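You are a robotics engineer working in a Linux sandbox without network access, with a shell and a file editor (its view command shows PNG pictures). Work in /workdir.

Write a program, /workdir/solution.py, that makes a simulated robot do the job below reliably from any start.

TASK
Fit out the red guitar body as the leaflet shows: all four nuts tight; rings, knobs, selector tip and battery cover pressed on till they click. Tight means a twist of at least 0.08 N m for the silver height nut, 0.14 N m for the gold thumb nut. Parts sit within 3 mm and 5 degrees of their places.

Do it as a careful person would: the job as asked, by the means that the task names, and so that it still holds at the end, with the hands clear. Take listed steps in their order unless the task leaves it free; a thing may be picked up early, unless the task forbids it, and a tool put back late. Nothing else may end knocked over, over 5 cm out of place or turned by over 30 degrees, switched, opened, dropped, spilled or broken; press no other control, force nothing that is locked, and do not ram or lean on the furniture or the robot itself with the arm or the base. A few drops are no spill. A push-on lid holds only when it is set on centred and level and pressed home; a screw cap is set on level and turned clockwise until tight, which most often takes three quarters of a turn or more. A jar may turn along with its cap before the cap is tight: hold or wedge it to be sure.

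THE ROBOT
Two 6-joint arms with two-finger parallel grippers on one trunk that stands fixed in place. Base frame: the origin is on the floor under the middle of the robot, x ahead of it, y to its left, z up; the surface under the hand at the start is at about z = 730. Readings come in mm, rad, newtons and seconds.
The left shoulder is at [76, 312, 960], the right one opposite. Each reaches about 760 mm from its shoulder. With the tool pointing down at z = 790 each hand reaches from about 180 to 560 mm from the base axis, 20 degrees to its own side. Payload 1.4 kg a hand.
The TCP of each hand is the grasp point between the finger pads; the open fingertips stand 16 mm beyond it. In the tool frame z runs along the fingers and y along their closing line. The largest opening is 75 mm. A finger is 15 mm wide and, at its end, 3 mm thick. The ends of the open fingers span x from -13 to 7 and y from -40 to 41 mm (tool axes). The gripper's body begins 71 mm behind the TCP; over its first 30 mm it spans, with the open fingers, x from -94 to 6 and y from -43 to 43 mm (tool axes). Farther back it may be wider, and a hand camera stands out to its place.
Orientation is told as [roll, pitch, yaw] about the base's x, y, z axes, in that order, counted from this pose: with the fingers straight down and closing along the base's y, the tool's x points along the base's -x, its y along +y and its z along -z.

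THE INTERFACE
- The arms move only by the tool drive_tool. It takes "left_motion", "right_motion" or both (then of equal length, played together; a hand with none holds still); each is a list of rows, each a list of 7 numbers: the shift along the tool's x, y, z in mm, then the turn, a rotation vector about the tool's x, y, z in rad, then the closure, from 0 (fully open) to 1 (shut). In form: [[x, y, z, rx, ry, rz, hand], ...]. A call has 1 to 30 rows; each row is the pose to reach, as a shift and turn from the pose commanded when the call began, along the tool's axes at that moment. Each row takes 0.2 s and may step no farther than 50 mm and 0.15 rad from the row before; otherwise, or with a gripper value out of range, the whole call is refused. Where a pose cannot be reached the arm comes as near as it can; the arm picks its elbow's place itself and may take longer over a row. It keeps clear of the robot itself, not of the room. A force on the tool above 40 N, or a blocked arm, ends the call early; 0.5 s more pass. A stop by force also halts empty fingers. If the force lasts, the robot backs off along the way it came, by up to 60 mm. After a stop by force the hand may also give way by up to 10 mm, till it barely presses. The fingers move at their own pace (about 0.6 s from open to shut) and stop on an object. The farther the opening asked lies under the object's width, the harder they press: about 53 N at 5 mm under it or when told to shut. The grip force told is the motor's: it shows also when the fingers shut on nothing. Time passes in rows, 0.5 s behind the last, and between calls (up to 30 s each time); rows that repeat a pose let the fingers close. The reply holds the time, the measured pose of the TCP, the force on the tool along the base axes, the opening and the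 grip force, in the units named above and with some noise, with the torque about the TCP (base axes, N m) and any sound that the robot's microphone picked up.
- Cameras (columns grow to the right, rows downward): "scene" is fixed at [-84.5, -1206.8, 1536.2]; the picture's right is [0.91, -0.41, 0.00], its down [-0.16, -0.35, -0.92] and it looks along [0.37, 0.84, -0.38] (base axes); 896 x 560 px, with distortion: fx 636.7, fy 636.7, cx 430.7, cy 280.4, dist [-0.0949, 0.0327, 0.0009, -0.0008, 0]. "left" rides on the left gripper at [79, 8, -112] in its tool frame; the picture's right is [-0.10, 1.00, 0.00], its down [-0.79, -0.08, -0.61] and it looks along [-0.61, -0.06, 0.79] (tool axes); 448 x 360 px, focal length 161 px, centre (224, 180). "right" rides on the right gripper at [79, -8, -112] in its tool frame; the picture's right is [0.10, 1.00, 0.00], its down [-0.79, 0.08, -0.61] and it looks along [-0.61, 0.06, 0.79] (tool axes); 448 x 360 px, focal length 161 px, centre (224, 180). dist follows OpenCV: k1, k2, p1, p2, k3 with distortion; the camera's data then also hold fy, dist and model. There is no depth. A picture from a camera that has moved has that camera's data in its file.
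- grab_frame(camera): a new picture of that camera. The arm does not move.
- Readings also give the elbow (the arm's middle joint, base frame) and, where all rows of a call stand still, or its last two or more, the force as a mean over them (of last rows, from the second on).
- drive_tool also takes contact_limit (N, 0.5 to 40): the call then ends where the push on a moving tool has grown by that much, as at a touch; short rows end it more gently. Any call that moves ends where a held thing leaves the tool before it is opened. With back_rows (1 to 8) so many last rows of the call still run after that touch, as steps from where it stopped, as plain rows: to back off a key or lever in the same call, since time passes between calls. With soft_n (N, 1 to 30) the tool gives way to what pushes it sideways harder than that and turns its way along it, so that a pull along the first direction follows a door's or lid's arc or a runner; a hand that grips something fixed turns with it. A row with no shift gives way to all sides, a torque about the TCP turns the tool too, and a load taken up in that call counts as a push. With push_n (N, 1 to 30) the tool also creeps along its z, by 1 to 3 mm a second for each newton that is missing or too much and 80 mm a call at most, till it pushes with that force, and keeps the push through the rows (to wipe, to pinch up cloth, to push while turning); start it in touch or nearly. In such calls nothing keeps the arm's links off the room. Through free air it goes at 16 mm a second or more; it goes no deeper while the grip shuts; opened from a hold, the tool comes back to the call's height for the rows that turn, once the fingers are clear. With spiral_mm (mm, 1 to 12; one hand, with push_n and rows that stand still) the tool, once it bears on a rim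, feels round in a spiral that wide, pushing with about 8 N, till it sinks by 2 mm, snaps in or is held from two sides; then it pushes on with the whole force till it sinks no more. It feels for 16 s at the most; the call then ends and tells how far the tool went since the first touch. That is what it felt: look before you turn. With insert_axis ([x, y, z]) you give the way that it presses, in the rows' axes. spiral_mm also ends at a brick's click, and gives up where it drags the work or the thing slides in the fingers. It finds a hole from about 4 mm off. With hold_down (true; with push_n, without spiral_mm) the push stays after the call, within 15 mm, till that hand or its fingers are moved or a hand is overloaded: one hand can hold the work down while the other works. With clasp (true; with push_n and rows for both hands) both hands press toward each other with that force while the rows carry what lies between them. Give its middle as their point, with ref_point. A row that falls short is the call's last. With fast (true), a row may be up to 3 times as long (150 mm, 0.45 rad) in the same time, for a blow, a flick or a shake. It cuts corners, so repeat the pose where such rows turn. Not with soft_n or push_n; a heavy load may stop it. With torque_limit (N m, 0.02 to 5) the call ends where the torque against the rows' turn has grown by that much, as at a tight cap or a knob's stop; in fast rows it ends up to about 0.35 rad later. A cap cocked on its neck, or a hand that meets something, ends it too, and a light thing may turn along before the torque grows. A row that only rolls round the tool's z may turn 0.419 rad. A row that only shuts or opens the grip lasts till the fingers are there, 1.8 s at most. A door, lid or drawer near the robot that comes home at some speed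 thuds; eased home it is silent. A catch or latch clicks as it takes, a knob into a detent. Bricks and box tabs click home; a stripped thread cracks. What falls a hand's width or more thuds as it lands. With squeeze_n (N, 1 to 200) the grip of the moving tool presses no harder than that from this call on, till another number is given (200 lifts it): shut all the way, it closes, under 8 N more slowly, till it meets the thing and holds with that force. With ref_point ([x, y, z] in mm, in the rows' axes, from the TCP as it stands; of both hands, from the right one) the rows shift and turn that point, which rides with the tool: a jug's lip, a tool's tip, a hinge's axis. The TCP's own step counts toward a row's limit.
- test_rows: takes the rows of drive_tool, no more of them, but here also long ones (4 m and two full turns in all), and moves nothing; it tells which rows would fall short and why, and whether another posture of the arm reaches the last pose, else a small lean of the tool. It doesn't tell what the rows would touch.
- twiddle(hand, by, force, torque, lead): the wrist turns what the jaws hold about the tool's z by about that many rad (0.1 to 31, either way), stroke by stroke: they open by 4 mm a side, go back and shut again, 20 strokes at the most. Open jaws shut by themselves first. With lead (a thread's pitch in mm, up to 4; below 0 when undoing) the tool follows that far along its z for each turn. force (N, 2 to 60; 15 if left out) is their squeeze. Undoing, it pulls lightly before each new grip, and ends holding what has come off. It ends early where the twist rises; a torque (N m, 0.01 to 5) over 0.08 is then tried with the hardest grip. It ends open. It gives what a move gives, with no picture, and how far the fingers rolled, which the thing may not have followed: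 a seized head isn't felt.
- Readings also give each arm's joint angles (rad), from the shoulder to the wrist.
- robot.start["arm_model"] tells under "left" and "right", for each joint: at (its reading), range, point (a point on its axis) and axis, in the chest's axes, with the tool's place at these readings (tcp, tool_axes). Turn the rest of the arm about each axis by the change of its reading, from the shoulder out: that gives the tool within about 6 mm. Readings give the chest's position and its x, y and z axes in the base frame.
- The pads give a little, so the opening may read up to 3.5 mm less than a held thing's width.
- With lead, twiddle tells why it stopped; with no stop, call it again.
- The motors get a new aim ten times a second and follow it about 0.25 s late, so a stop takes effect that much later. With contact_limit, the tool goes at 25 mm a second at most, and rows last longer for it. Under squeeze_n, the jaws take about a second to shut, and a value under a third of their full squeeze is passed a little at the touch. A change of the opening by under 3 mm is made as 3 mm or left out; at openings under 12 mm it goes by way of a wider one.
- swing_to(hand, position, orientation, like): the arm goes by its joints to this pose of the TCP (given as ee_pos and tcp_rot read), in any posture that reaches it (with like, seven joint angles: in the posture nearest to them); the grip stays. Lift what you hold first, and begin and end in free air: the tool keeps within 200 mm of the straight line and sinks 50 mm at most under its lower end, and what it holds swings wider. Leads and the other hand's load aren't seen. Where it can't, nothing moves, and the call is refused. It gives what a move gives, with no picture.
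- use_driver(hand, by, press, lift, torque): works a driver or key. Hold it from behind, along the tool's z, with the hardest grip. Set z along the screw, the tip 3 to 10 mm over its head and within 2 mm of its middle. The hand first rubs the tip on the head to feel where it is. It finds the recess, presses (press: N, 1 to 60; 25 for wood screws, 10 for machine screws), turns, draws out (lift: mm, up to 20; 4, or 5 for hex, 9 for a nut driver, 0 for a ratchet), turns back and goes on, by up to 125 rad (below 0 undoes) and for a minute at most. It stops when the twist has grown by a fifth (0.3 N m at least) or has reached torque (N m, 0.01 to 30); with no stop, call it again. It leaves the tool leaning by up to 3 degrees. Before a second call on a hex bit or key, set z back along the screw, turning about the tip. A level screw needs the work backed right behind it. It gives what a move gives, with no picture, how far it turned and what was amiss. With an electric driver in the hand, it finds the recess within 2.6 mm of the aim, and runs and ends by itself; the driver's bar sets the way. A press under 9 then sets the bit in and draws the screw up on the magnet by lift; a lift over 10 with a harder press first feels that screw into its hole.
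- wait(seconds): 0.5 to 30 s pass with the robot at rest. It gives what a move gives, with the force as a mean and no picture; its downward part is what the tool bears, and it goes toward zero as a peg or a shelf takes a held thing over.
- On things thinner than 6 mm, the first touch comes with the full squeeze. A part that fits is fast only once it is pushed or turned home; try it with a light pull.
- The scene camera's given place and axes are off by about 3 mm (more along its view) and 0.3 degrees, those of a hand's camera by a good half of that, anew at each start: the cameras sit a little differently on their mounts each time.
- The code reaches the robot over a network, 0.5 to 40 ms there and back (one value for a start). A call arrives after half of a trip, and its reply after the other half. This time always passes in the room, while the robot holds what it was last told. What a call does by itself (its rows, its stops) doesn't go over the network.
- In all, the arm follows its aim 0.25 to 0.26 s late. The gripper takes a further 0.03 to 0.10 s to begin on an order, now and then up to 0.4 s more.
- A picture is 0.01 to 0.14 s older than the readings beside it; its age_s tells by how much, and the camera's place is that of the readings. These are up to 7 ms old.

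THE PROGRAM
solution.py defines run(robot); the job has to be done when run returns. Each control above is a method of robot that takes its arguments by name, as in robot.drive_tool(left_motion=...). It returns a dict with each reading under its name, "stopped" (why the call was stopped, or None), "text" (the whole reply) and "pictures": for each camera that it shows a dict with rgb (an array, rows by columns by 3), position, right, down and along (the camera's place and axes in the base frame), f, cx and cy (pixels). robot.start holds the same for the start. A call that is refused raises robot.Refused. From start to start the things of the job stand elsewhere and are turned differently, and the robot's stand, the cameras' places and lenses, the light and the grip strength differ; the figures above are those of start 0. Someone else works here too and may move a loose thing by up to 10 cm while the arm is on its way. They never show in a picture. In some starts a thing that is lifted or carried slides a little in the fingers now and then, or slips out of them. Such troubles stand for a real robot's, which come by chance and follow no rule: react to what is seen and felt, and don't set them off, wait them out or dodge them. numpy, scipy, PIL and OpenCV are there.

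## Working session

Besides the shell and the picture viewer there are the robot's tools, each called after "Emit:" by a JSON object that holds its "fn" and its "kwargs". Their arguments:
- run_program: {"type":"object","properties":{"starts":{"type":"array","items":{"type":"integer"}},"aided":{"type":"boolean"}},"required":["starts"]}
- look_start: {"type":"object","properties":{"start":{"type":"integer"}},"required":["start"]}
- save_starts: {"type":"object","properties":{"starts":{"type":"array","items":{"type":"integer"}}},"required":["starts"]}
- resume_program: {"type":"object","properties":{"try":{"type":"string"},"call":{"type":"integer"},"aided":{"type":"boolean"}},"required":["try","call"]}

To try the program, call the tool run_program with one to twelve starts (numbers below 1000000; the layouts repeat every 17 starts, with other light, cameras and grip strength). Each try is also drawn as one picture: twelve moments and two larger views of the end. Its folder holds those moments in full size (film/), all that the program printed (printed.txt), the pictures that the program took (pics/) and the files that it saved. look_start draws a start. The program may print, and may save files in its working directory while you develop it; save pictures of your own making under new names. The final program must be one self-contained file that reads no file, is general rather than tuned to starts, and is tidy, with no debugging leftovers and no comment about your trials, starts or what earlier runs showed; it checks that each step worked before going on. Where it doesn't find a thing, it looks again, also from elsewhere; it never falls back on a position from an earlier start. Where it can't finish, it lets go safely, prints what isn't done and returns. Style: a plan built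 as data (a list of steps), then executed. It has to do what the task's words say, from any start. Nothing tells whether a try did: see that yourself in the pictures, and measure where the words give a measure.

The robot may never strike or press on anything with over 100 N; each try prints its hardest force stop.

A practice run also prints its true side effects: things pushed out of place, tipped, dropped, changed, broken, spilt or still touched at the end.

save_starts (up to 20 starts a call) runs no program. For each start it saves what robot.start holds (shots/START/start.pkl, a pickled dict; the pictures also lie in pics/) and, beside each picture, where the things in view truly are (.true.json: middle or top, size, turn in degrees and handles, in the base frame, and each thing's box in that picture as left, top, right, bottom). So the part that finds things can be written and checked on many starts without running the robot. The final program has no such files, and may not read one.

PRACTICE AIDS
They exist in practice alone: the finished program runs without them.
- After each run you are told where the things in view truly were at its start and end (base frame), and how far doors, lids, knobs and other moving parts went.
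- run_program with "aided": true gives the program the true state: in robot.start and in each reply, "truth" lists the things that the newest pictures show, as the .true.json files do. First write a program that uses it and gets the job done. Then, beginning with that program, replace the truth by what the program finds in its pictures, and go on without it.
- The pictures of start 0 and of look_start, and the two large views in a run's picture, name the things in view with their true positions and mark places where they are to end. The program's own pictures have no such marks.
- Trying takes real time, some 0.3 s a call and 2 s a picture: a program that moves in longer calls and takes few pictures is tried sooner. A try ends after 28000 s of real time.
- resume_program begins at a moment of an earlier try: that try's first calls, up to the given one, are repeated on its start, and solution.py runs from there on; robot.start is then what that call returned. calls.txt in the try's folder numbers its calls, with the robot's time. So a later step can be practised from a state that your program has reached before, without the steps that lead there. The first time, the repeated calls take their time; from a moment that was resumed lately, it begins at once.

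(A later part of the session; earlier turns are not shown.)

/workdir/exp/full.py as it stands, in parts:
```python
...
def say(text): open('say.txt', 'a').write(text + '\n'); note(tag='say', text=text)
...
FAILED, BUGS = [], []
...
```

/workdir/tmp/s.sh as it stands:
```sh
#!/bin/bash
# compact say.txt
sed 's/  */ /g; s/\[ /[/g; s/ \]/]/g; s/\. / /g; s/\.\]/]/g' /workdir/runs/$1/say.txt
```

Emit:
{"fn": "run_program", "kwargs": {"starts": [85,86,87,88,90,91,95,97,99,101,109,111], "aided": true}}

```text
start 85: the program ran to its end; ended at 1575 s after 778 calls; force stops 0; side effects: none; picture: runs/028_start85/film.png
truly, at the start (base frame, mm): black guitar pickup middle [332.0, 353.0, 755.0], turned -177.0 degrees; silver guitar pickup middle [408.0, 438.0, 743.0], turned 92.0 degrees; silver guitar bridge middle [599.0, 220.0, 747.0], turned -90.0 degrees; gold tailpiece middle [346.0, -18.0, 748.0], turned -7.0 degrees; silver control plate middle [375.0, -382.0, 758.0], turned 134.0 degrees; pickup selector middle [353.0, -203.0, 763.0], turned -30.0 degrees; blue preamp battery middle [486.0, -418.0, 750.0], turned -76.0 degrees; cream pickup ring middle [628.0, 413.0, 746.0], turned 149.0 degrees; cream pickup ring middle [658.0, 287.0, 747.0], turned 76.0 degrees; silver height nut middle [518.0, 433.0, 734.0], turned 175.0 degrees; gold thumb nut middle [522.0, 346.0, 748.0], turned -32.0 degrees; silver height nut middle [387.0, 263.0, 746.0], turned -177.0 degrees; gold thumb nut middle [351.0, 221.0, 748.0], turned 82.0 degrees; black control knob middle [541.0, -206.0, 750.0], turned 105.0 degrees; black control knob middle [637.0, -293.0, 750.0], turned -141.0 degrees; orange selector tip middle [439.0, -292.0, 748.0],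 turned 162.0 degrees
truly, at the end (base frame, mm): black guitar pickup middle [517.0, -53.0, 777.0], turned 90.0 degrees; silver guitar pickup middle [516.0, 23.0, 777.0], turned 90.0 degrees; silver guitar bridge middle [599.0, 220.0, 747.0], turned -90.0 degrees; gold tailpiece middle [346.0, -18.0, 748.0], turned -7.0 degrees; silver control plate middle [432.0, 87.0, 780.0], turned -90.0 degrees; cream pickup ring middle [516.0, 22.0, 782.0], turned 91.0 degrees; cream pickup ring middle [658.0, 287.0, 747.0], turned 76.0 degrees; silver height nut middle [387.0, 263.0, 746.0], turned -177.0 degrees; gold thumb nut middle [351.0, 221.0, 748.0], turned 82.0 degrees; black control knob middle [432.0, 59.0, 793.0], turned 0.0 degrees; black control knob middle [431.0, 115.0, 793.0], turned -97.0 degrees; black battery cover middle [603.0, 83.0, 784.0], turned -92.0 degrees
FAILED ring
The guitar is fitted out.

start 86: the program ran to its end; ended at 2641 s after 1366 calls; force stops 0; side effects: none; picture: runs/028_start86/film.png
truly, at the start (base frame, mm): black guitar pickup middle [387.0, 88.0, 755.0], turned -69.0 degrees; silver guitar pickup middle [536.0, 245.0, 755.0], turned -90.0 degrees; silver guitar bridge middle [472.0, 364.0, 747.0], turned -13.0 degrees; gold tailpiece middle [467.0, 236.0, 748.0], turned -173.0 degrees; silver control plate middle [650.0, -394.0, 758.0], turned 47.0 degrees; pickup selector middle [724.0, -306.0, 751.0], turned 132.0 degrees; blue preamp battery middle [564.0, -319.0, 750.0], turned -15.0 degrees; cream pickup ring middle [716.0, 362.0, 743.0], turned 112.0 degrees; cream pickup ring middle [649.0, 245.0, 746.0], turned -90.0 degrees; silver height nut middle [619.0, 326.0, 746.0],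 turned 2.0 degrees; gold thumb nut middle [371.0, 172.0, 741.0], turned -163.0 degrees; silver height nut middle [371.0, 250.0, 734.0], turned -74.0 degrees; gold thumb nut middle [403.0, 323.0, 748.0], turned -104.0 degrees; black control knob middle [396.0, -443.0, 750.0], turned 161.0 degrees; black control knob middle [400.0, -129.0, 750.0], turned 28.0 degrees; orange selector tip middle [349.0, -351.0, 736.0], turned 113.0 degrees
truly, at the end (base frame, mm): black guitar pickup middle [564.0, -107.0, 777.0], turned -90.0 degrees; silver guitar bridge middle [472.0, 364.0, 747.0], turned -13.0 degrees; gold tailpiece middle [467.0, 236.0, 748.0], turned -173.0 degrees; silver control plate middle [483.0, 36.0, 780.0], turned 88.0 degrees; pickup selector middle [486.0, -124.0, 783.0], turned 165.0 degrees; cream pickup ring middle [565.0, -32.0, 782.0], turned 88.0 degrees; cream pickup ring middle [565.0, -108.0, 782.0], turned -90.0 degrees; gold thumb nut middle [371.0, 172.0, 741.0], turned -158.0 degrees; silver height nut middle [371.0, 250.0, 734.0], turned -74.0 degrees; gold thumb nut middle [403.0, 323.0, 748.0], turned -104.0 degrees; black battery cover middle [654.0, 27.0, 784.0], turned 88.0 degrees
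FAILED knob
The guitar is fitted out.

start 87: the program ran to its end; ended at 2463 s after 1202 calls; force stops 0; side effects: none; picture: runs/028_start87/film.png
truly, at the start (base frame, mm): black guitar pickup middle [544.0, 452.0, 755.0], turned 59.0 degrees; silver guitar pickup middle [455.0, 427.0, 755.0], turned -26.0 degrees; silver guitar bridge middle [677.0, 251.0, 747.0], turned -69.0 degrees; gold tailpiece middle [536.0, 272.0, 748.0], turned -90.0 degrees; silver control plate middle [713.0, -279.0, 755.0], turned -177.0 degrees; pickup selector middle [516.0, -334.0, 763.0], turned 160.0 degrees; blue preamp battery middle [371.0, -173.0, 746.0], turned -112.0 degrees; cream pickup ring middle [644.0, 447.0, 746.0], turned -153.0 degrees; cream pickup ring middle [604.0, 339.0, 746.0], turned -103.0 degrees; silver height nut middle [359.0, 433.0, 734.0], turned 29.0 degrees; gold thumb nut middle [368.0, 176.0, 740.0], turned 86.0 degrees; silver height nut middle [453.0, 307.0, 746.0], turned -113.0 degrees; gold thumb nut middle [366.0, 339.0, 740.0], turned -86.0 degrees; black control knob middle [402.0, 113.0, 750.0], turned 131.0 degrees; black control knob middle [547.0, -238.0, 750.0], turned -28.0 degrees; orange selector tip middle [430.0, -206.0, 748.0], turned 58.0 degrees
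truly, at the end (base frame, mm): black guitar pickup middle [566.0, -4.0, 777.0], turned 91.0 degrees; silver guitar pickup middle [566.0, 72.0, 777.0], turned -91.0 degrees; silver guitar bridge middle [677.0, 251.0, 747.0], turned -69.0 degrees; gold tailpiece middle [536.0, 272.0, 748.0], turned -90.0 degrees; silver control plate middle [482.0, 139.0, 780.0], turned -90.0 degrees; pickup selector middle [487.0, -22.0, 783.0], turned 45.0 degrees; cream pickup ring middle [566.0, 72.0, 782.0], turned -90.0 degrees; cream pickup ring middle [566.0, -4.0, 783.0], turned -88.0 degrees; gold thumb nut middle [368.0, 176.0, 740.0], turned 86.0 degrees; silver height nut middle [453.0, 307.0, 746.0], turned -113.0 degrees; gold thumb nut middle [366.0, 339.0, 740.0], turned -86.0 degrees; black control knob middle [482.0, 167.0, 793.0], turned -68.0 degrees; black control knob middle [482.0, 111.0, 793.0], turned 40.0 degrees; orange selector tip middle [487.0, -22.0, 801.0], turned 176.0 degrees; black battery cover middle [654.0, 133.0, 784.0], turned 88.0 degrees
The guitar is fitted out.

start 88: the program ran to its end; ended at 1548 s after 744 calls; force stops 0; side effects: none; picture: runs/028_start88/film.png
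truly, at the start (base frame, mm): black guitar pickup middle [508.0, 421.0, 754.0], turned 25.0 degrees; silver guitar pickup middle [495.0, 287.0, 755.0], turned 169.0 degrees; silver guitar bridge middle [599.0, 220.0, 747.0], turned -90.0 degrees; gold tailpiece middle [332.0, 183.0, 748.0], turned -161.0 degrees; silver control plate middle [680.0, -289.0, 754.0], turned -25.0 degrees; pickup selector middle [554.0, -284.0, 763.0], turned 1.0 degrees; blue preamp battery middle [617.0, -225.0, 750.0], turned -49.0 degrees; cream pickup ring middle [668.0, 384.0, 745.0], turned -115.0 degrees; cream pickup ring middle [599.0, 295.0, 746.0], turned -90.0 degrees; silver height nut middle [383.0, 403.0, 746.0], turned -70.0 degrees; gold thumb nut middle [314.0, 267.0, 740.0], turned -84.0 degrees; silver height nut middle [368.0, 296.0, 746.0], turned 31.0 degrees; gold thumb nut middle [435.0, 240.0, 748.0], turned 96.0 degrees; black control knob middle [499.0, -212.0, 750.0], turned -70.0 degrees; black control knob middle [339.0, -291.0, 750.0], turned -179.0 degrees; orange selector tip middle [604.0, -388.0, 748.0], turned -28.0 degrees
truly, at the end (base frame, mm): black guitar pickup middle [516.0, -55.0, 777.0], turned 90.0 degrees; silver guitar pickup middle [515.0, 22.0, 777.0], turned 89.0 degrees; silver guitar bridge middle [599.0, 220.0, 747.0], turned -90.0 degrees; gold tailpiece middle [332.0, 183.0, 748.0], turned -161.0 degrees; silver control plate middle [680.0, -289.0, 754.0], turned -25.0 degrees; pickup selector middle [437.0, -73.0, 783.0], turned 24.0 degrees; blue preamp battery middle [603.0, 81.0, 764.0], turned 90.0 degrees; cream pickup ring middle [516.0, 22.0, 782.0], turned -91.0 degrees; cream pickup ring middle [516.0, -54.0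, 782.0], turned -90.0 degrees; silver height nut middle [383.0, 403.0, 746.0], turned -70.0 degrees; gold thumb nut middle [314.0, 267.0, 740.0], turned -84.0 degrees; silver height nut middle [368.0, 296.0, 746.0], turned 31.0 degrees; gold thumb nut middle [435.0, 240.0, 748.0], turned 96.0 degrees; black control knob middle [499.0, -212.0, 750.0], turned -70.0 degrees; black control knob middle [339.0, -291.0, 750.0], turned -179.0 degrees; orange selector tip middle [437.0, -73.0, 801.0], turned 104.0 degrees
FAILED control plate
The guitar is fitted out.

start 90: the program ran to its end; ended at 2645 s after 1190 calls; force stops 0; side effects: guitar knob1 is still touched; picture: runs/028_start90/film.png
truly, at the start (base frame, mm): black guitar pickup middle [455.0, 433.0, 751.0], turned 158.0 degrees; silver guitar pickup middle [562.0, 293.0, 755.0], turned -88.0 degrees; silver guitar bridge middle [599.0, 220.0, 747.0], turned -90.0 degrees; gold tailpiece middle [420.0, 211.0, 748.0], turned 71.0 degrees; silver control plate middle [639.0, -251.0, 758.0], turned 17.0 degrees; pickup selector middle [627.0, -418.0, 763.0], turned -157.0 degrees; blue preamp battery middle [373.0, -375.0, 750.0], turned 53.0 degrees; cream pickup ring middle [605.0, 426.0, 743.0], turned -82.0 degrees; cream pickup ring middle [678.0, 293.0, 747.0], turned -60.0 degrees; silver height nut middle [395.0, 269.0, 746.0], turned -89.0 degrees; gold thumb nut middle [311.0, 209.0, 736.0], turned -11.0 degrees; silver height nut middle [347.0, 280.0, 746.0], turned -33.0 degrees; gold thumb nut middle [313.0, 353.0, 740.0], turned -74.0 degrees; black control knob middle [428.0, -230.0, 750.0], turned -136.0 degrees; black control knob middle [437.0, -330.0,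 750.0], turned -24.0 degrees; orange selector tip middle [482.0, -375.0, 748.0], turned 75.0 degrees
truly, at the end (base frame, mm): black guitar pickup middle [516.0, -54.0, 777.0], turned -90.0 degrees; silver guitar pickup middle [516.0, 22.0, 777.0], turned -89.0 degrees; silver guitar bridge middle [599.0, 220.0, 747.0], turned -90.0 degrees; gold tailpiece middle [420.0, 211.0, 748.0], turned 71.0 degrees; silver control plate middle [432.0, 86.0, 780.0], turned 90.0 degrees; pickup selector middle [438.0, -73.0, 783.0], turned -110.0 degrees; blue preamp battery middle [603.0, 83.0, 764.0], turned 90.0 degrees; cream pickup ring middle [516.0, 22.0, 782.0], turned -89.0 degrees; cream pickup ring middle [517.0, -54.0, 782.0], turned -90.0 degrees; silver height nut middle [395.0, 269.0, 746.0], turned -89.0 degrees; gold thumb nut middle [311.0, 209.0, 736.0], turned -11.0 degrees; silver height nut middle [347.0, 280.0, 746.0], turned -33.0 degrees; gold thumb nut middle [313.0, 353.0, 740.0], turned -74.0 degrees; black control knob middle [432.0, 58.0, 793.0], turned -93.0 degrees; black control knob middle [434.0, 110.0, 805.0], turned 24.0 degrees; orange selector tip middle [438.0, -73.0, 801.0], turned 10.0 degrees
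TIME UP

start 91: the program ran to its end; ended at 2298 s after 1078 calls; force stops 0; side effects: none; picture: runs/028_start91/film.png
truly, at the start (base frame, mm): black guitar pickup middle [483.0, 253.0, 755.0], turned 89.0 degrees; silver guitar pickup middle [364.0, 387.0, 749.0], turned -80.0 degrees; silver guitar bridge middle [471.0, 330.0, 747.0], turned 55.0 degrees; gold tailpiece middle [319.0, -93.0, 745.0], turned 162.0 degrees; silver control plate middle [675.0, -368.0, 754.0], turned -167.0 degrees; pickup selector middle [467.0, -364.0, 763.0], turned 36.0 degrees; blue preamp battery middle [544.0, -354.0, 750.0], turned 104.0 degrees; cream pickup ring middle [671.0, 342.0, 743.0], turned 69.0 degrees; cream pickup ring middle [642.0, 240.0, 746.0], turned -115.0 degrees; silver height nut middle [409.0, 147.0, 746.0], turned -85.0 degrees; gold thumb nut middle [352.0, 110.0, 748.0], turned -155.0 degrees; silver height nut middle [345.0, 318.0, 746.0], turned -169.0 degrees; gold thumb nut middle [344.0, 274.0, 748.0], turned -50.0 degrees; black control knob middle [413.0, -271.0, 750.0], turned 20.0 degrees; orange selector tip middle [467.0, -435.0, 748.0], turned 89.0 degrees; black battery cover middle [604.0, -460.0, 751.0], turned -163.0 degrees
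truly, at the end (base frame, mm): black guitar pickup middle [516.0, -104.0, 777.0], turned 89.0 degrees; silver guitar pickup middle [516.0, -29.0, 777.0], turned 89.0 degrees; silver guitar bridge middle [471.0, 330.0, 747.0], turned 55.0 degrees; gold tailpiece middle [319.0, -93.0, 745.0], turned 162.0 degrees; silver control plate middle [433.0, 36.0, 780.0], turned 89.0 degrees; pickup selector middle [470.0, -366.0, 763.0], turned 30.0 degrees; cream pickup ring middle [516.0, -105.0, 782.0], turned -91.0 degrees; cream pickup ring middle [516.0, -29.0, 783.0], turned -91.0 degrees; silver height nut middle [409.0, 147.0, 746.0], turned -85.0 degrees; gold thumb nut middle [352.0, 110.0, 748.0], turned -155.0 degrees; silver height nut middle [345.0, 318.0, 746.0], turned -169.0 degrees; gold thumb nut middle [344.0, 274.0, 748.0], turned -50.0 degrees; black control knob middle [434.0, 64.0, 793.0], turned 72.0 degrees; black control knob middle [433.0, 8.0, 793.0], turned 105.0 degrees; orange selector tip middle [467.0, -435.0, 748.0], turned 89.0 degrees; black battery cover middle [605.0, 30.0, 784.0], turned -91.0 degrees
FAILED selector
The guitar is fitted out.

start 95: the program ran to its end; ended at 1797 s after 830 calls; force stops 0; side effects: none; picture: runs/028_start95/film.png
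truly, at the start (base frame, mm): black guitar pickup middle [559.0, 250.0, 755.0], turned -2.0 degrees; silver guitar pickup middle [522.0, 180.0, 755.0], turned 87.0 degrees; silver guitar bridge middle [658.0, 129.0, 747.0], turned 89.0 degrees; gold tailpiece middle [389.0, 155.0, 748.0], turned -25.0 degrees; silver control plate middle [543.0, -543.0, 754.0], turned -148.0 degrees; pickup selector middle [444.0, -473.0, 763.0], turned -42.0 degrees; blue preamp battery middle [390.0, -342.0, 750.0], turned -14.0 degrees; cream pickup ring middle [700.0, 330.0, 742.0], turned -11.0 degrees; cream pickup ring middle [649.0, 195.0, 746.0], turned -90.0 degrees; gold thumb nut middle [383.0, 274.0, 748.0], turned -19.0 degrees; gold thumb nut middle [407.0, 65.0, 748.0], turned -10.0 degrees; black control knob middle [705.0, -367.0, 750.0], turned -32.0 degrees; black control knob middle [567.0, -423.0, 750.0], turned 134.0 degrees; orange selector tip middle [402.0, -236.0, 748.0], turned 68.0 degrees; black battery cover middle [653.0, -530.0, 748.0], turned -180.0 degrees
truly, at the end (base frame, mm): black guitar pickup middle [566.0, -155.0, 777.0], turned -90.0 degrees; silver guitar pickup middle [565.0, -78.0, 777.0], turned 90.0 degrees; silver guitar bridge middle [658.0, 129.0, 747.0], turned 89.0 degrees; gold tailpiece middle [389.0, 155.0, 748.0], turned -25.0 degrees; silver control plate middle [482.0, -14.0, 780.0], turned -90.0 degrees; pickup selector middle [487.0, -173.0, 783.0], turned -15.0 degrees; cream pickup ring middle [566.0, -78.0, 782.0], turned -90.0 degrees; cream pickup ring middle [566.0, -154.0, 782.0], turned -89.0 degrees; gold thumb nut middle [383.0, 274.0, 748.0], turned -19.0 degrees; gold thumb nut middle [407.0, 65.0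, 748.0], turned -10.0 degrees; black control knob middle [482.0, -42.0, 793.0], turned 1.0 degrees; black control knob middle [482.0, 14.0, 793.0], turned 173.0 degrees; orange selector tip middle [487.0, -173.0, 801.0], turned -38.0 degrees; black battery cover middle [653.0, -18.0, 784.0], turned 88.0 degrees
The guitar is fitted out.

start 97: the program ran to its end; ended at 1741 s after 794 calls; force stops 0; side effects: none; picture: runs/028_start97/film.png
truly, at the start (base frame, mm): black guitar pickup middle [288.0, 274.0, 755.0], turned -114.0 degrees; silver guitar pickup middle [455.0, 396.0, 755.0], turned -5.0 degrees; silver guitar bridge middle [565.0, 223.0, 747.0], turned -102.0 degrees; gold tailpiece middle [436.0, 222.0, 748.0], turned -90.0 degrees; silver control plate middle [437.0, -341.0, 758.0], turned 99.0 degrees; pickup selector middle [263.0, 16.0, 751.0], turned -22.0 degrees; blue preamp battery middle [288.0, -114.0, 750.0], turned 21.0 degrees; cream pickup ring middle [592.0, 433.0, 741.0], turned 89.0 degrees; cream pickup ring middle [573.0, 286.0, 746.0], turned 93.0 degrees; silver height nut middle [401.0, 388.0, 746.0], turned -109.0 degrees; gold thumb nut middle [330.0, 367.0, 748.0], turned -114.0 degrees; silver height nut middle [296.0, 433.0, 734.0], turned -65.0 degrees; gold thumb nut middle [475.0, 316.0, 748.0], turned -63.0 degrees; black control knob middle [297.0, -396.0, 750.0], turned -10.0 degrees; black control knob middle [576.0, -395.0, 750.0], turned 77.0 degrees; orange selector tip middle [382.0, -231.0, 748.0], turned -114.0 degrees
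truly, at the end (base frame, mm): black guitar pickup middle [465.0, -53.0, 777.0], turned -90.0 degrees; silver guitar pickup middle [465.0, 23.0, 777.0], turned -90.0 degrees; silver guitar bridge middle [565.0, 223.0, 747.0], turned -102.0 degrees; gold tailpiece middle [436.0, 222.0, 748.0], turned -90.0 degrees; silver control plate middle [331.0, 238.0, 758.0], turned -90.0 degrees; pickup selector middle [387.0, -72.0, 783.0], turned -3.0 degrees; cream pickup ring middle [465.0, -54.0, 782.0], turned 90.0 degrees; cream pickup ring middle [465.0, 22.0, 782.0], turned 90.0 degrees; silver height nut middle [401.0, 388.0, 746.0], turned -109.0 degrees; gold thumb nut middle [330.0, 367.0, 748.0], turned -114.0 degrees; silver height nut middle [296.0, 433.0, 734.0], turned -65.0 degrees; gold thumb nut middle [475.0, 316.0, 748.0], turned -63.0 degrees; black control knob middle [297.0, -396.0, 750.0], turned -10.0 degrees; black control knob middle [576.0, -395.0, 750.0], turned 77.0 degrees; orange selector tip middle [387.0, -72.0, 801.0], turned 174.0 degrees; black battery cover middle [553.0, 82.0, 783.0], turned 90.0 degrees
FAILED control plate
The guitar is fitted out.

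start 99: the program ran to its end; ended at 2748 s after 1159 calls; force stops 0; side effects: none; picture: runs/028_start99/film.png
truly, at the start (base frame, mm): black guitar pickup middle [396.0, 324.0, 755.0], turned 105.0 degrees; silver guitar pickup middle [490.0, 232.0, 755.0], turned -47.0 degrees; silver guitar bridge middle [287.0, 203.0, 747.0], turned -173.0 degrees; gold tailpiece middle [445.0, 148.0, 748.0], turned 85.0 degrees; silver control plate middle [374.0, -318.0, 758.0], turned -28.0 degrees; pickup selector middle [285.0, -347.0, 763.0], turned 62.0 degrees; blue preamp battery middle [620.0, -443.0, 744.0], turned -89.0 degrees; cream pickup ring middle [496.0, 319.0, 746.0], turned 89.0 degrees; cream pickup ring middle [608.0, 315.0, 746.0], turned 127.0 degrees; silver height nut middle [290.0, 331.0, 746.0], turned 71.0 degrees; gold thumb nut middle [573.0, 161.0, 748.0], turned 176.0 degrees; silver height nut middle [629.0, 208.0, 738.0], turned 29.0 degrees; gold thumb nut middle [270.0, 290.0, 740.0], turned -93.0 degrees; black control knob middle [606.0, -327.0, 750.0], turned 9.0 degrees; black control knob middle [476.0, -273.0, 750.0], turned -167.0 degrees; orange selector tip middle [425.0, -444.0, 748.0], turned -117.0 degrees
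truly, at the end (base frame, mm): black guitar pickup middle [461.0, -117.0, 777.0], turned 89.0 degrees; silver guitar pickup middle [461.0, -41.0, 777.0], turned -91.0 degrees; gold tailpiece middle [441.0, 140.0, 748.0], turned 85.0 degrees; silver control plate middle [378.0, 23.0, 780.0], turned 90.0 degrees; pickup selector middle [382.0, -134.0, 783.0], turned 107.0 degrees; blue preamp battery middle [549.0, 18.0, 764.0], turned 90.0 degrees; cream pickup ring middle [461.0, -117.0, 782.0], turned -91.0 degrees; cream pickup ring middle [461.0, -41.0, 782.0], turned 90.0 degrees; gold thumb nut middle [569.0, 153.0, 748.0], turned 176.0 degrees; silver height nut middle [629.0, 208.0, 738.0], turned 29.0 degrees; black control knob middle [378.0, -5.0, 793.0], turned -82.0 degrees; black control knob middle [378.0, 51.0, 793.0], turned 82.0 degrees; orange selector tip middle [382.0, -134.0, 801.0], turned 77.0 degrees; black battery cover middle [550.0, 19.0, 783.0], turned -90.0 degrees
The guitar is fitted out.

start 101: the program ran to its end; ended at 1529 s after 711 calls; force stops 0; side effects: none; picture: runs/028_start101/film.png
truly, at the start (base frame, mm): black guitar pickup middle [414.0, 262.0, 755.0], turned -58.0 degrees; silver guitar pickup middle [436.0, 195.0, 755.0], turned -90.0 degrees; silver guitar bridge middle [549.0, 120.0, 747.0], turned -90.0 degrees; gold tailpiece middle [436.0, 122.0, 748.0], turned -90.0 degrees; silver control plate middle [506.0, -478.0, 758.0], turned -61.0 degrees; pickup selector middle [411.0, -570.0, 746.0], turned -59.0 degrees; blue preamp battery middle [525.0, -355.0, 750.0], turned 22.0 degrees; cream pickup ring middle [605.0, 330.0, 742.0], turned 78.0 degrees; cream pickup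 ring middle [598.0, 200.0, 746.0], turned -24.0 degrees; silver height nut middle [280.0, 334.0, 734.0], turned 75.0 degrees; gold thumb nut middle [346.0, 218.0, 748.0], turned -21.0 degrees; silver height nut middle [286.0, 115.0, 746.0], turned -169.0 degrees; gold thumb nut middle [284.0, -79.0, 748.0], turned 118.0 degrees; black control knob middle [425.0, -315.0, 750.0], turned -141.0 degrees; black control knob middle [269.0, -418.0, 738.0], turned 18.0 degrees; orange selector tip middle [469.0, -547.0, 736.0], turned -68.0 degrees
truly, at the end (base frame, mm): black guitar pickup middle [466.0, -155.0, 777.0], turned 90.0 degrees; silver guitar pickup middle [467.0, -78.0, 777.0], turned -91.0 degrees; silver guitar bridge middle [549.0, 120.0, 747.0], turned -90.0 degrees; gold tailpiece middle [436.0, 122.0, 748.0], turned -90.0 degrees; silver control plate middle [383.0, -12.0, 780.0], turned 90.0 degrees; pickup selector middle [387.0, -172.0, 783.0], turned 38.0 degrees; blue preamp battery middle [554.0, -19.0, 764.0], turned 90.0 degrees; cream pickup ring middle [466.0, -78.0, 782.0], turned 89.0 degrees; cream pickup ring middle [466.0, -154.0, 782.0], turned -90.0 degrees; gold thumb nut middle [346.0, 218.0, 748.0], turned -21.0 degrees; silver height nut middle [286.0, 115.0, 746.0], turned -169.0 degrees; gold thumb nut middle [284.0, -79.0, 748.0], turned 118.0 degrees; black control knob middle [383.0, 16.0, 793.0], turned -96.0 degrees; black control knob middle [383.0, -40.0, 793.0], turned 169.0 degrees; orange selector tip middle [387.0, -172.0, 801.0], turned 179.0 degrees; black battery cover middle [554.0, -18.0, 783.0], turned 90.0 degrees
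The guitar is fitted out.

start 109: the program ran to its end; ended at 2399 s after 1139 calls; force stops 0; side effects: none; picture: runs/028_start109/film.png
truly, at the start (base frame, mm): black guitar pickup middle [554.0, 408.0, 755.0], turned -172.0 degrees; silver guitar pickup middle [462.0, 446.0, 749.0], turned 90.0 degrees; silver guitar bridge middle [411.0, 151.0, 747.0], turned 175.0 degrees; gold tailpiece middle [371.0, 245.0, 736.0], turned 0.0 degrees; silver control plate middle [483.0, -437.0, 754.0], turned 42.0 degrees; pickup selector middle [584.0, -324.0, 763.0], turned -161.0 degrees; blue preamp battery middle [421.0, -239.0, 750.0], turned 176.0 degrees; cream pickup ring middle [630.0, 412.0, 746.0], turned -159.0 degrees; cream pickup ring middle [701.0, 289.0, 747.0], turned 75.0 degrees; gold thumb nut middle [588.0, 220.0, 748.0], turned -108.0 degrees; silver height nut middle [420.0, 304.0, 746.0], turned -147.0 degrees; gold thumb nut middle [366.0, 337.0, 740.0], turned -81.0 degrees; black control knob middle [722.0, -256.0, 740.0], turned -104.0 degrees; black control knob middle [534.0, -345.0, 750.0], turned 89.0 degrees; orange selector tip middle [406.0, -184.0, 748.0], turned 63.0 degrees; black battery cover middle [445.0, -327.0, 751.0], turned -178.0 degrees
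truly, at the end (base frame, mm): black guitar pickup middle [565.0, -54.0, 777.0], turned 91.0 degrees; silver guitar pickup middle [566.0, 22.0, 777.0], turned 89.0 degrees; silver guitar bridge middle [411.0, 151.0, 747.0], turned 175.0 degrees; gold tailpiece middle [371.0, 245.0, 736.0], turned 0.0 degrees; silver control plate middle [482.0, 86.0, 780.0], turned -91.0 degrees; pickup selector middle [487.0, -73.0, 783.0], turned -126.0 degrees; cream pickup ring middle [566.0, 22.0, 782.0], turned -91.0 degrees; cream pickup ring middle [565.0, -54.0, 783.0], turned 92.0 degrees; silver height nut middle [677.0, 202.0, 746.0], turned 154.0 degrees; silver height nut middle [420.0, 304.0, 746.0], turned -147.0 degrees; gold thumb nut middle [366.0, 337.0, 740.0], turned -81.0 degrees; black control knob middle [483.0, 114.0, 793.0], turned -166.0 degrees; black control knob middle [482.0, 58.0, 793.0], turned 170.0 degrees; black battery cover middle [654.0, 82.0, 784.0], turned -91.0 degrees
The guitar is fitted out.

start 111: the program ran to its end; ended at 1550 s after 718 calls; force stops 0; side effects: none; picture: runs/028_start111/film.png
truly, at the start (base frame, mm): black guitar pickup middle [436.0, 425.0, 755.0], turned -90.0 degrees; silver guitar pickup middle [439.0, 356.0, 755.0], turned -123.0 degrees; silver guitar bridge middle [505.0, 451.0, 747.0], turned -16.0 degrees; gold tailpiece middle [295.0, 455.0, 748.0], turned 21.0 degrees; silver control plate middle [615.0, -261.0, 754.0], turned 120.0 degrees; pickup selector middle [579.0, -341.0, 763.0], turned 171.0 degrees; blue preamp battery middle [455.0, -304.0, 750.0], turned 83.0 degrees; cream pickup ring middle [629.0, 476.0, 742.0], turned -103.0 degrees; cream pickup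 ring middle [604.0, 371.0, 747.0], turned -128.0 degrees; silver height nut middle [282.0, 169.0, 746.0], turned -36.0 degrees; gold thumb nut middle [263.0, 77.0, 740.0], turned -82.0 degrees; silver height nut middle [435.0, 273.0, 746.0], turned -15.0 degrees; gold thumb nut middle [623.0, 240.0, 736.0], turned 94.0 degrees; black control knob middle [337.0, -161.0, 750.0], turned 9.0 degrees; black control knob middle [492.0, -206.0, 750.0], turned 88.0 degrees; orange selector tip middle [455.0, -225.0, 748.0], turned 124.0 degrees
truly, at the end (base frame, mm): black guitar pickup middle [466.0, -3.0, 777.0], turned -90.0 degrees; silver guitar pickup middle [466.0, 73.0, 777.0], turned -89.0 degrees; silver guitar bridge middle [505.0, 451.0, 747.0], turned -16.0 degrees; gold tailpiece middle [295.0, 455.0, 748.0], turned 21.0 degrees; silver control plate middle [383.0, 139.0, 780.0], turned -88.0 degrees; pickup selector middle [389.0, -22.0, 783.0], turned 47.0 degrees; cream pickup ring middle [466.0, 73.0, 782.0], turned -89.0 degrees; cream pickup ring middle [466.0, -3.0, 782.0], turned -90.0 degrees; silver height nut middle [282.0, 169.0, 746.0], turned -36.0 degrees; gold thumb nut middle [263.0, 77.0, 740.0], turned -82.0 degrees; silver height nut middle [435.0, 273.0, 746.0], turned -15.0 degrees; gold thumb nut middle [623.0, 240.0, 736.0], turned 94.0 degrees; black control knob middle [382.0, 167.0, 793.0], turned 27.0 degrees; black control knob middle [384.0, 111.0, 793.0], turned -88.0 degrees; orange selector tip middle [389.0, -22.0, 801.0], turned -41.0 degrees; black battery cover middle [554.0, 133.0, 783.0], turned 90.0 degrees
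The guitar is fitted out.
```

```bash
cd /workdir; cut -c1-250 /tmp/bash_jobs.1000/aa8977a42d2b/stdout | grep -E "NONE|LOOP|NOSTROKE" | head; tail -4 /tmp/bash_jobs.1000/aa8977a42d2b/stderr; cat > tmp/ov.py <<'E'
"overview of a run: per step duration, dabs, picks, troubles"
import sys,glob,re
for d in sorted(glob.glob(f'/workdir/runs/{sys.argv[1]}_start*'),key=lambda s:int(s.split('start')[1])):
    L=open(d+'/say.txt').read().split('\n'); out=[]; cur=None; n=int(d.split('start')[1])
    for l in L:
        m=re.match(r'^(\S.*) t (\d+) call (\d+) real (\d+)',l)
        if m:
            if cur: out.append('%s %d%s%s%s%s'%(cur['k'],int(m[2])-cur['t'],' p%d'%cur['p'] if cur['p']!=1 else '',' d%d'%cur['d'] if cur['d']>2 else '',' k%d'%cur['k2'] if cur['k2'] else '',cur['x']))
            cur=dict(k=m[1].split()[-1][:3],t=int(m[2]),p=0,d=0,k2=0,x=''); real=m[4]
        elif cur:
            cur['p']+=l.startswith('  width'); cur['d']+=l.startswith('  dab'); cur['k2']+=l.startswith('  poke')
            for key,s in(('  TROUBLE','T'),('  FAILED','!!'),('  BUG','BUG'),('  searching','S'),('  slide','Z'),('  lost','X')):
                if l.startswith(key): cur['x']+=s
    print(n,'L%d'%(n%17),'real',real,'|','; '.join(out))
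E
python3 tmp/ov.py 028; grep -h TROUBLE runs/028_start*/say.txt | cut -c1-150 | sort | uniq -c | sort -rn
```

```text
L4 (567, -58) 21 moves 93s: nut l37 [l45/75];nut l15 [l37/119];tai l22;bri NONE[724  11 735] T0 slide None;nut l29 [l52/105];nut l7 [l30/119];pic l37;pic l37 r22;rin l37;rin l52;bat l45;sel r0;pla r22;cov r37 l45;tip r20 r7;kno r49 r30 l0;kno r22
L7 (567, -8) 25 moves 95s: nut l37 [l45/105];nut l0 [l22/119];tai NONE[371 245 737] T0 slide [ -0. -11.   0.] l22;bri l22;nut l29 [l45/90];nut l37 l0 [l15/165];pic l24 l30;pic l45;rin l30 l30;rin l45;bat r7 l45;sel r0;pla r10 l7;cov r7 l45;tip r34 r7

real	12m29.953s
user	19m55.969s
sys	0m58.672s
85 L0 real 1177 | pic 78; pic 98; rin 103; rin 265 p0TTTTT!!; bat 116 p2; sel 55; pla 68; cov 387 p3 d11 k3T; tip 93 p2; kno 67; kno 112 k1
86 L1 real 1680 | pic 82; pic 84; rin 195 p2; rin 149 p2; bat 134 p2; sel 95; pla 65; cov 458 d15; tip 97 p2; kno 63; kno 1083TSSSSTSTSSTSSSSST!!
87 L2 real 1614 | pic 72; pic 91; rin 135 p2; rin 154 k3; bat 115 p2; sel 110 d3; pla 1001 p6 d11 k14TTTT; cov 230 p2 d3 k3; tip 98 p2; kno 257 p2 d14; kno 70
88 L3 real 1211 | pic 94; pic 131 p2; rin 129 p2; rin 145 p2; bat 124 p2; sel 70; pla 404 p0TTTSTT!!; cov 135 p2; tip 174 p3; kno 0 p0; kno 7 p0
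90 L5 real 1901 | pic 71; pic 128 p2; rin 389 p3 d9T; rin 81; bat 122 p2; sel 77; pla 68; cov 1175 p5 d50TTT; tip 158 p3; kno 52; kno 191 d9
91 L6 real 1645 | pic 119 p2; pic 91; rin 347 p2 k3T; rin 87; bat 75; sel 782 p2TTSTTST!!; pla 217 p2 k2; cov 316 d8 k3; tip 0 p0; kno 61; kno 67
95 L10 real 1337 | pic 108; pic 128 p2; rin 159 p2; rin 158 p2; bat 55; sel 53; pla 157 p2 k1; cov 590 p3 d26 k3T; tip 101 p2; kno 91 p2; kno 65
97 L12 real 1386 | pic 61; pic 128 p2; rin 159 p2; rin 73; bat 93; sel 85 k1; pla 757 p7TTTTT!!; cov 139 p2; tip 104 p2; kno 0 p0; kno 6 p0
99 L14 real 1852 | pic 71; pic 120; rin 1140 p3 d49TT; rin 116 p2; bat 140 p2T; sel 62; pla 63; cov 517 d21; tip 108 p2; kno 90; kno 187 d7
101 L16 real 1197 | pic 75; pic 121 p2; rin 151 p2; rin 116 p2; bat 66; sel 93 p2; pla 194 k3; cov 255 d11; tip 164 p3; kno 60; kno 98 d4
109 L7 real 1629 | pic 275 p2TS; pic 252 d8; rin 422 p2 d9T; rin 363 k3TTS; bat 132 p2; sel 67; pla 118 p2; cov 211 p2 d3 k3; tip 103 p2; kno 64; kno 258 p2ZT
111 L9 real 1250 | pic 62; pic 74; rin 130 p2; rin 74; bat 232 p2 d7; sel 91 p2T; pla 121 p2; cov 318 p2 d18; tip 113 p2; kno 100 d3; kno 101
      9   TROUBLE no way was found to take the ring | 
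      7   TROUBLE no way was found to take the control plate | 
      5   TROUBLE no way was found to take the knob | 
      4   TROUBLE the control plate did not come to sit in its place | 
      4   TROUBLE the battery cover did not go in | 
      3   TROUBLE the selector did not lie between the fingers as planned | 
      3   TROUBLE the ring did not go in | 
      3   TROUBLE the control plate did not lie between the fingers as planned | 
      3   TROUBLE no way was found to take the selector | 
      1   TROUBLE the knob did not come to sit in its place | 
      1   TROUBLE the battery cover did not lie between the fingers as planned | 
      1   TROUBLE the battery can't be set down in this hold | 
      1   TROUBLE no way was found to take the silver pickup | 
```

```bash
cd /workdir && cat tmp/sec.sh; tmp/s.sh 028_start85 | awk '/^ring t/{n++} n==2' | head -30 | cut -c1-150; tail -1 runs/028_start85/say.txt; echo; tmp/s.sh 028_start88 | awk '/^control plate t/{n++} n==1' | head -24 | cut -c1-150; echo; tmp/s.sh 028_start97 | awk '/^control plate t/{n++} n==1' | head -64 | cut -c1-150
```

```text
#!/bin/bash
# sec.sh RUN from to [width]
awk "/^$2/{f=1} /^$3/{if(f&&n)exit} f{n++;print}" /workdir/runs/$1/say.txt | sed 's/stopped in //; s/(\(left\|right\) hand): the //; s/ by the amount//; s/; the commanded pose is now the measured one//; s/  */ /g; s/\[ /[/g' | cut -c1-${4:-150}
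ring t 412 call 201 real 290 cpu 40
 seen [-0.53] [0.28] [-286.6 194.5 -44] T0 err [7 52.6 -13] trueT 1
 seen [-0.17] [0.03] [-274.2 138.6 129.3] T0 err [19.4 -3.3 160.3] trueT 1
 seen [0.0] [0.0] [-305.6 167.3 132] T0 err [-11.9 25.4 163] trueT 1
 TROUBLE no way was found to take the ring | 
 seen [-0.4] [0.0] [-239.8 208.7 184] T0 err [53.9 66.8 215] trueT 1
 seen [0.0] [0.0] [-258.8 209.5 169] T0 err [34.8 67.6 200] trueT 1
 seen [-0.25] [0.3] [-292.1 146 -29.5] T17 err [1.6 4.1 1.5] trueT 1
 seen [-0.39] [0.3] [-302.1 157.4 -27] T8 err [-8.4 15.5 4] trueT 1
 TROUBLE no way was found to take the ring | 
 seen [-0.35] [0.31] [-312.5 119.8 117] T0 err [-18.8 -22.1 148] trueT 1
 seen [-1.01] [0.21] [-268.9 162.4 117] T0 err [24.8 20.5 148] trueT 1
 seen [-0.94] [0.25] [-218 150.3 117] T0 err [75.6 8.4 148] trueT 1
 TROUBLE no way was found to take the ring | 
 seen [-0.29] [0.39] [-261.9 153.1 -24.3] T4 err [31.7 11.2 6.7] trueT 1
 seen [-0.28] [0.36] [-307.8 167.9 -26.5] T13 err [-14.1 26 4.5] trueT 1
 seen [0.0] [0.72] [-251.6 139.1 117] T0 err [42.1 -2.8 148] trueT 1
 plan 18.0 take 2.7 onward 5.4 stops 40
 seen [-1.02, -0.04] [0.17, 0.06] [-252.3 97.6 -24.5] T3 err [41.3 -44.3 6.5] trueT 1
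 seen [-0.13] [0.44] [-283 115.6 -22.7] T10 err [10.7 -26.3 8.3] trueT 1
 TROUBLE no way was found to take the ring | 
 seen [-0.68] [0.24] [-337.8 143 115.4] T0 err [-44.2 1.1 146.4] trueT 1
 TROUBLE no way was found to take the ring | 
 FAILED at step 5 of the leaflet, no way was found to take the ring
battery t 677 call 363 real 469 cpu 75
 seen [1.13] [0.8] [408.4 -30.6 -27.5] T0 err [-2.9 -0.5 0.5] trueT 0
 plan 25.3 take 1.2 onward 14.9 stops 137
 seen [1.11, 1.12] [0.82, 0.86] [411.4 -30.1 -27.5] T0 err [0 0 0.5] trueT 0
 plan 25.3 take 1.3 onward 14.9 stops 137
 right tilt 7 final False opening 44 miss [-0.8 -1.7 -0.4]
end t 1575 call 778 real 1177 cpu 151

control plate t 828 call 386 real 672 cpu 95
 seen [0.5] [0.45] [279.2 165.8 -23.4] T24 err [-3.2 1.9 0.6] trueT 39
 plan 15.0 take 3.7 onward 3.2 stops 45
 seen [0.05, -0.12] [0.32, 0.34] [284.3 180.1 -30.1] T18 err [2 16.2 -6.1] trueT 39
 seen [0.0] [0.03] [263.9 183.7 62] T0 err [-18.4 19.8 86] trueT 39
 seen [-0.08] [0.34] [285 163.8 -23.7] T21 err [2.7 -0.1 0.3] trueT 39
 seen [-0.99] [0.03] [269.7 209 122] T0 err [-12.6 45.1 146] trueT 39
 seen [0.4] [0.52] [279.4 159.7 -16.3] T26 err [-3 -4.2 7.7] trueT 39
 plan 16.4 take 4.5 onward 3.2 stops 45
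 seen [0.0, 0.0] [0.04, 0.0] [250.2 183.3 183.5] T0 err [-32.1 19.4 207.5] trueT 39
 seen [0.0] [0.0] [263.7 167 153.5] T0 err [-18.6 3.1 177.5] trueT 39
 seen [-0.12] [0.03] [256.8 207.4 -31.5] T0 err [-25.6 43.5 -7.5] trueT 39
 seen [0.0] [0.0] [287.9 230.3 -31.5] T0 err [5.6 66.4 -7.5] trueT 39
 TROUBLE no way was found to take the control plate | 
 seen [0.55] [0.53] [280.3 164 -22.5] T32 err [-2 0.1 1.5] trueT 39
 plan 16.1 take 4.4 onward 3.2 stops 45
 seen [-0.17, 0.0] [0.26, 0.0] [264.1 173 123.3] T90 err [-18.3 9.1 147.3] trueT 39
 seen [0.0] [0.0] [283.5 178.3 155.3] T0 err [1.1 14.4 179.3] trueT 39
 seen [0.0] [0.0] [281.8 241.4 167] T0 err [-0.5 77.5 191] trueT 39
 seen [-0.07] [0.32] [290.5 136.4 3.3] T114 err [8.1 -27.5 27.3] trueT 39
 seen [0.04] [0.41] [277.4 135.6 10.8] T134 err [-4.9 -28.3 34.8] trueT 39
 TROUBLE no way was found to take the control plate | 
 seen [0.16] [0.4] [269.2 135.8 10] T31 err [-13.1 -28.1 34] trueT 39
 plan 16.0 take 4.7 onward 3.2 stops 45

control plate t 735 call 352 real 596 cpu 79
 seen [1.36] [0.75] [335.4 -29.1 -18.6] T5 err [1.1 -0 1.4] trueT 0
 plan 12.5 take 2.9 onward 3.1 stops 48
 seen [1.27, -1.61] [0.74, 0.06] [336.2 -29.1 -19.5] T0 err [10.9 -82 0.5] trueT 0
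 seen [-0.47] [0.12] [319.9 2.3 -21] T90 err [-5.5 -50.6 -1] trueT 0
 seen [1.06] [0.51] [327.7 49.8 -5.1] T17 err [2.4 -3.1 14.9] trueT 0
 plan 13.1 take 2.7 onward 3.1 stops 48
 seen [0.94, 0.58] [0.51, 0.45] [327.2 53.3 -12.3] T11 err [1.9 0.4 7.7] trueT 0
 plan 10.8 take 1.2 onward 3.1 stops 45
 seen [0.73, 0.51, 0.92] [0.37, 0.38, 0.47] [323.9 51.8 -9.3] T35 err [-1.5 -1.1 10.7] trueT 0
 plan 13.8 take 4.0 onward 3.1 stops 48
 seen [0.62, 1.09, 0.54] [0.4, 0.54, 0.45] [324 52 -12.3] T32 err [-1.3 -0.9 7.7] trueT 0
 plan 13.7 take 4.0 onward 3.1 stops 48
 right tilt 24 final False opening 23 miss [0.2 -0.3 1.1]
 width 0.0 of 5.4
 TROUBLE the control plate did not lie between the fingers as planned | 
 seen [0.98] [0.5] [324.2 49.5 -8.3] T48 err [-1.1 -3.4 11.7] trueT 0
 plan 14.4 take 4.1 onward 3.1 stops 48
 seen [0.71, 1.09] [0.37, 0.74] [325 50.2 -18] T4 err [-0.3 -2.7 2] trueT 0
 plan 12.6 take 3.0 onward 3.1 stops 48
 seen [0.92, -0.01, 0.3] [0.44, 0.36, 0.3] [327.1 50 -8.3] T49 err [1.8 -2.9 11.7] trueT 0
 seen [0.81] [0.55] [328.4 53.5 -5.2] T29 err [3 0.6 14.8] trueT 0
 plan 13.7 take 4.0 onward 3.1 stops 48
 seen [0.74, -0.02] [0.49, 0.24] [334.1 54.8 -9.9] T30 err [8.7 1.9 10.1] trueT 0
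 seen [0.92] [0.59] [328.9 42.6 -7.6] T10 err [3.5 -10.3 12.4] trueT 0
 plan 12.8 take 3.1 onward 3.1 stops 45
 seen [1.12] [0.5] [321.1 51.1 -14.2] T18 err [-4.2 -1.8 5.8] trueT 0
 plan 13.5 take 3.9 onward 3.1 stops 48
 seen [1.34, 1.09] [0.63, 0.68] [324.5 53.2 -18.3] T8 err [-0.9 0.3 1.7] trueT 0
 plan 12.9 take 3.3 onward 3.1 stops 48
 right tilt 8 final False opening 48 miss [-0.3 -0.1 -0.8]
 width 29.4 of 30.0
 load 0.57 value 0.99 gain 0.04 moved 3.6 err [1.6 1.3 0.7] trueT 0
 put at [0 -150 -36] tilt 1 slant -4 lift 0.0 miss [1 -1.2 0.5]
 seen [0.86] [0.54] [-0.9 -152 -5.7] T27 err [0.7 -0.9 14.3] trueT 0
 plan 19.3 take 3.9 onward 3.1 stops 46
 seen [0.65, -0.11] [0.45, 0.5] [-12.9 -151.4 -19.5] T0 err [-11.3 -0.3 0.5] trueT 0
 plan 6.3 take 1.1 onward 3.1 stops 0
 seen [0.48, -0.11, 0.36] [0.39, 0.53, 0.41] [5.4 -149.2 -1.7] T0 err [7 1.9 18.3] trueT 0
 plan 6.2 take 1.1 onward 3.1 stops 0
 seen [1.05] [0.53] [-2.1 -151.8 -5.3] T25 err [-0.5 -0.7 14.7] trueT 0
 plan 17.3 take 3.0 onward 3.1 stops 54
 seen [0.57, 0.66] [0.39, 0.47] [-5.6 -153.4 -1.7] T0 err [-4 -2.3 18.3] trueT 0
 plan 4.1 take 1.1 onward 3.1 stops 0
 seen [1.2, 1.21, 1.2] [0.71, 0.66, 0.71] [-2.6 -151.7 -17] T11 err [-1 -0.6 3] trueT 0
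 plan 18.1 take 3.8 onward 3.1 stops 46
 seen [1.08, 1.05, 0.75] [0.6, 0.6, 0.47] [-1.8 -152.2 -14.7] T12 err [-0.1 -1.1 5.3] trueT 0
 plan 17.5 take 3.2 onward 3.1 stops 46
 seen [1.11] [0.56] [-4.7 -152.8 -10.4] T33 err [-3.1 -1.7 9.6] trueT 0
 plan 18.4 take 3.9 onward 3.1 stops 46
 seen [1.2, 0.63] [0.63, 0.45] [-3.8 -152.4 -13.9] T27 err [-2.1 -1.3 6.1] trueT 0
 plan 18.3 take 3.8 onward 3.1 stops 46
 left tilt 20 final False opening 23 miss [0.9 0.2 0]
 width 5.2 of 5.4
 load 0.58 value 0.31 gain 0.33 moved 20.7 err [-2.9 -1.3 4] trueT 6
 put at [-204 -132 -36] tilt 18 slant 0 lift 0.0 miss [0.2 -1.4 4.9]
 seen [0.79] [0.5] [-203.8 -138.9 -6.2] T27 err [1.8 -6.8 13.8] trueT 0
 plan 23.3 take 3.8 onward 3.1 stops 42
 seen [0.9, 0.37] [0.53, 0.49] [-204.9 -136.6 -10.6] T24 err [0.8 -4.5 9.4] trueT 0
 plan 23.2 take 3.7 onward 3.1 stops 42
 seen [-0.03, 0.93, 0.65] [0.16, 0.59, 0.41] [-210.3 -142.5 -9] T13 err [-4.7 -10.4 11] trueT 0
 seen [0.99] [0.62] [-216.9 -133.2 -4.4] T11 err [-11.2 -1.1 15.6] trueT 0
 plan 22.2 take 2.9 onward 3.1 stops 42
 seen [1.05, 0.48] [0.64, 0.32] [-209.7 -133.3 -14.1] T7 err [-4 -1.2 5.9] trueT 0
```

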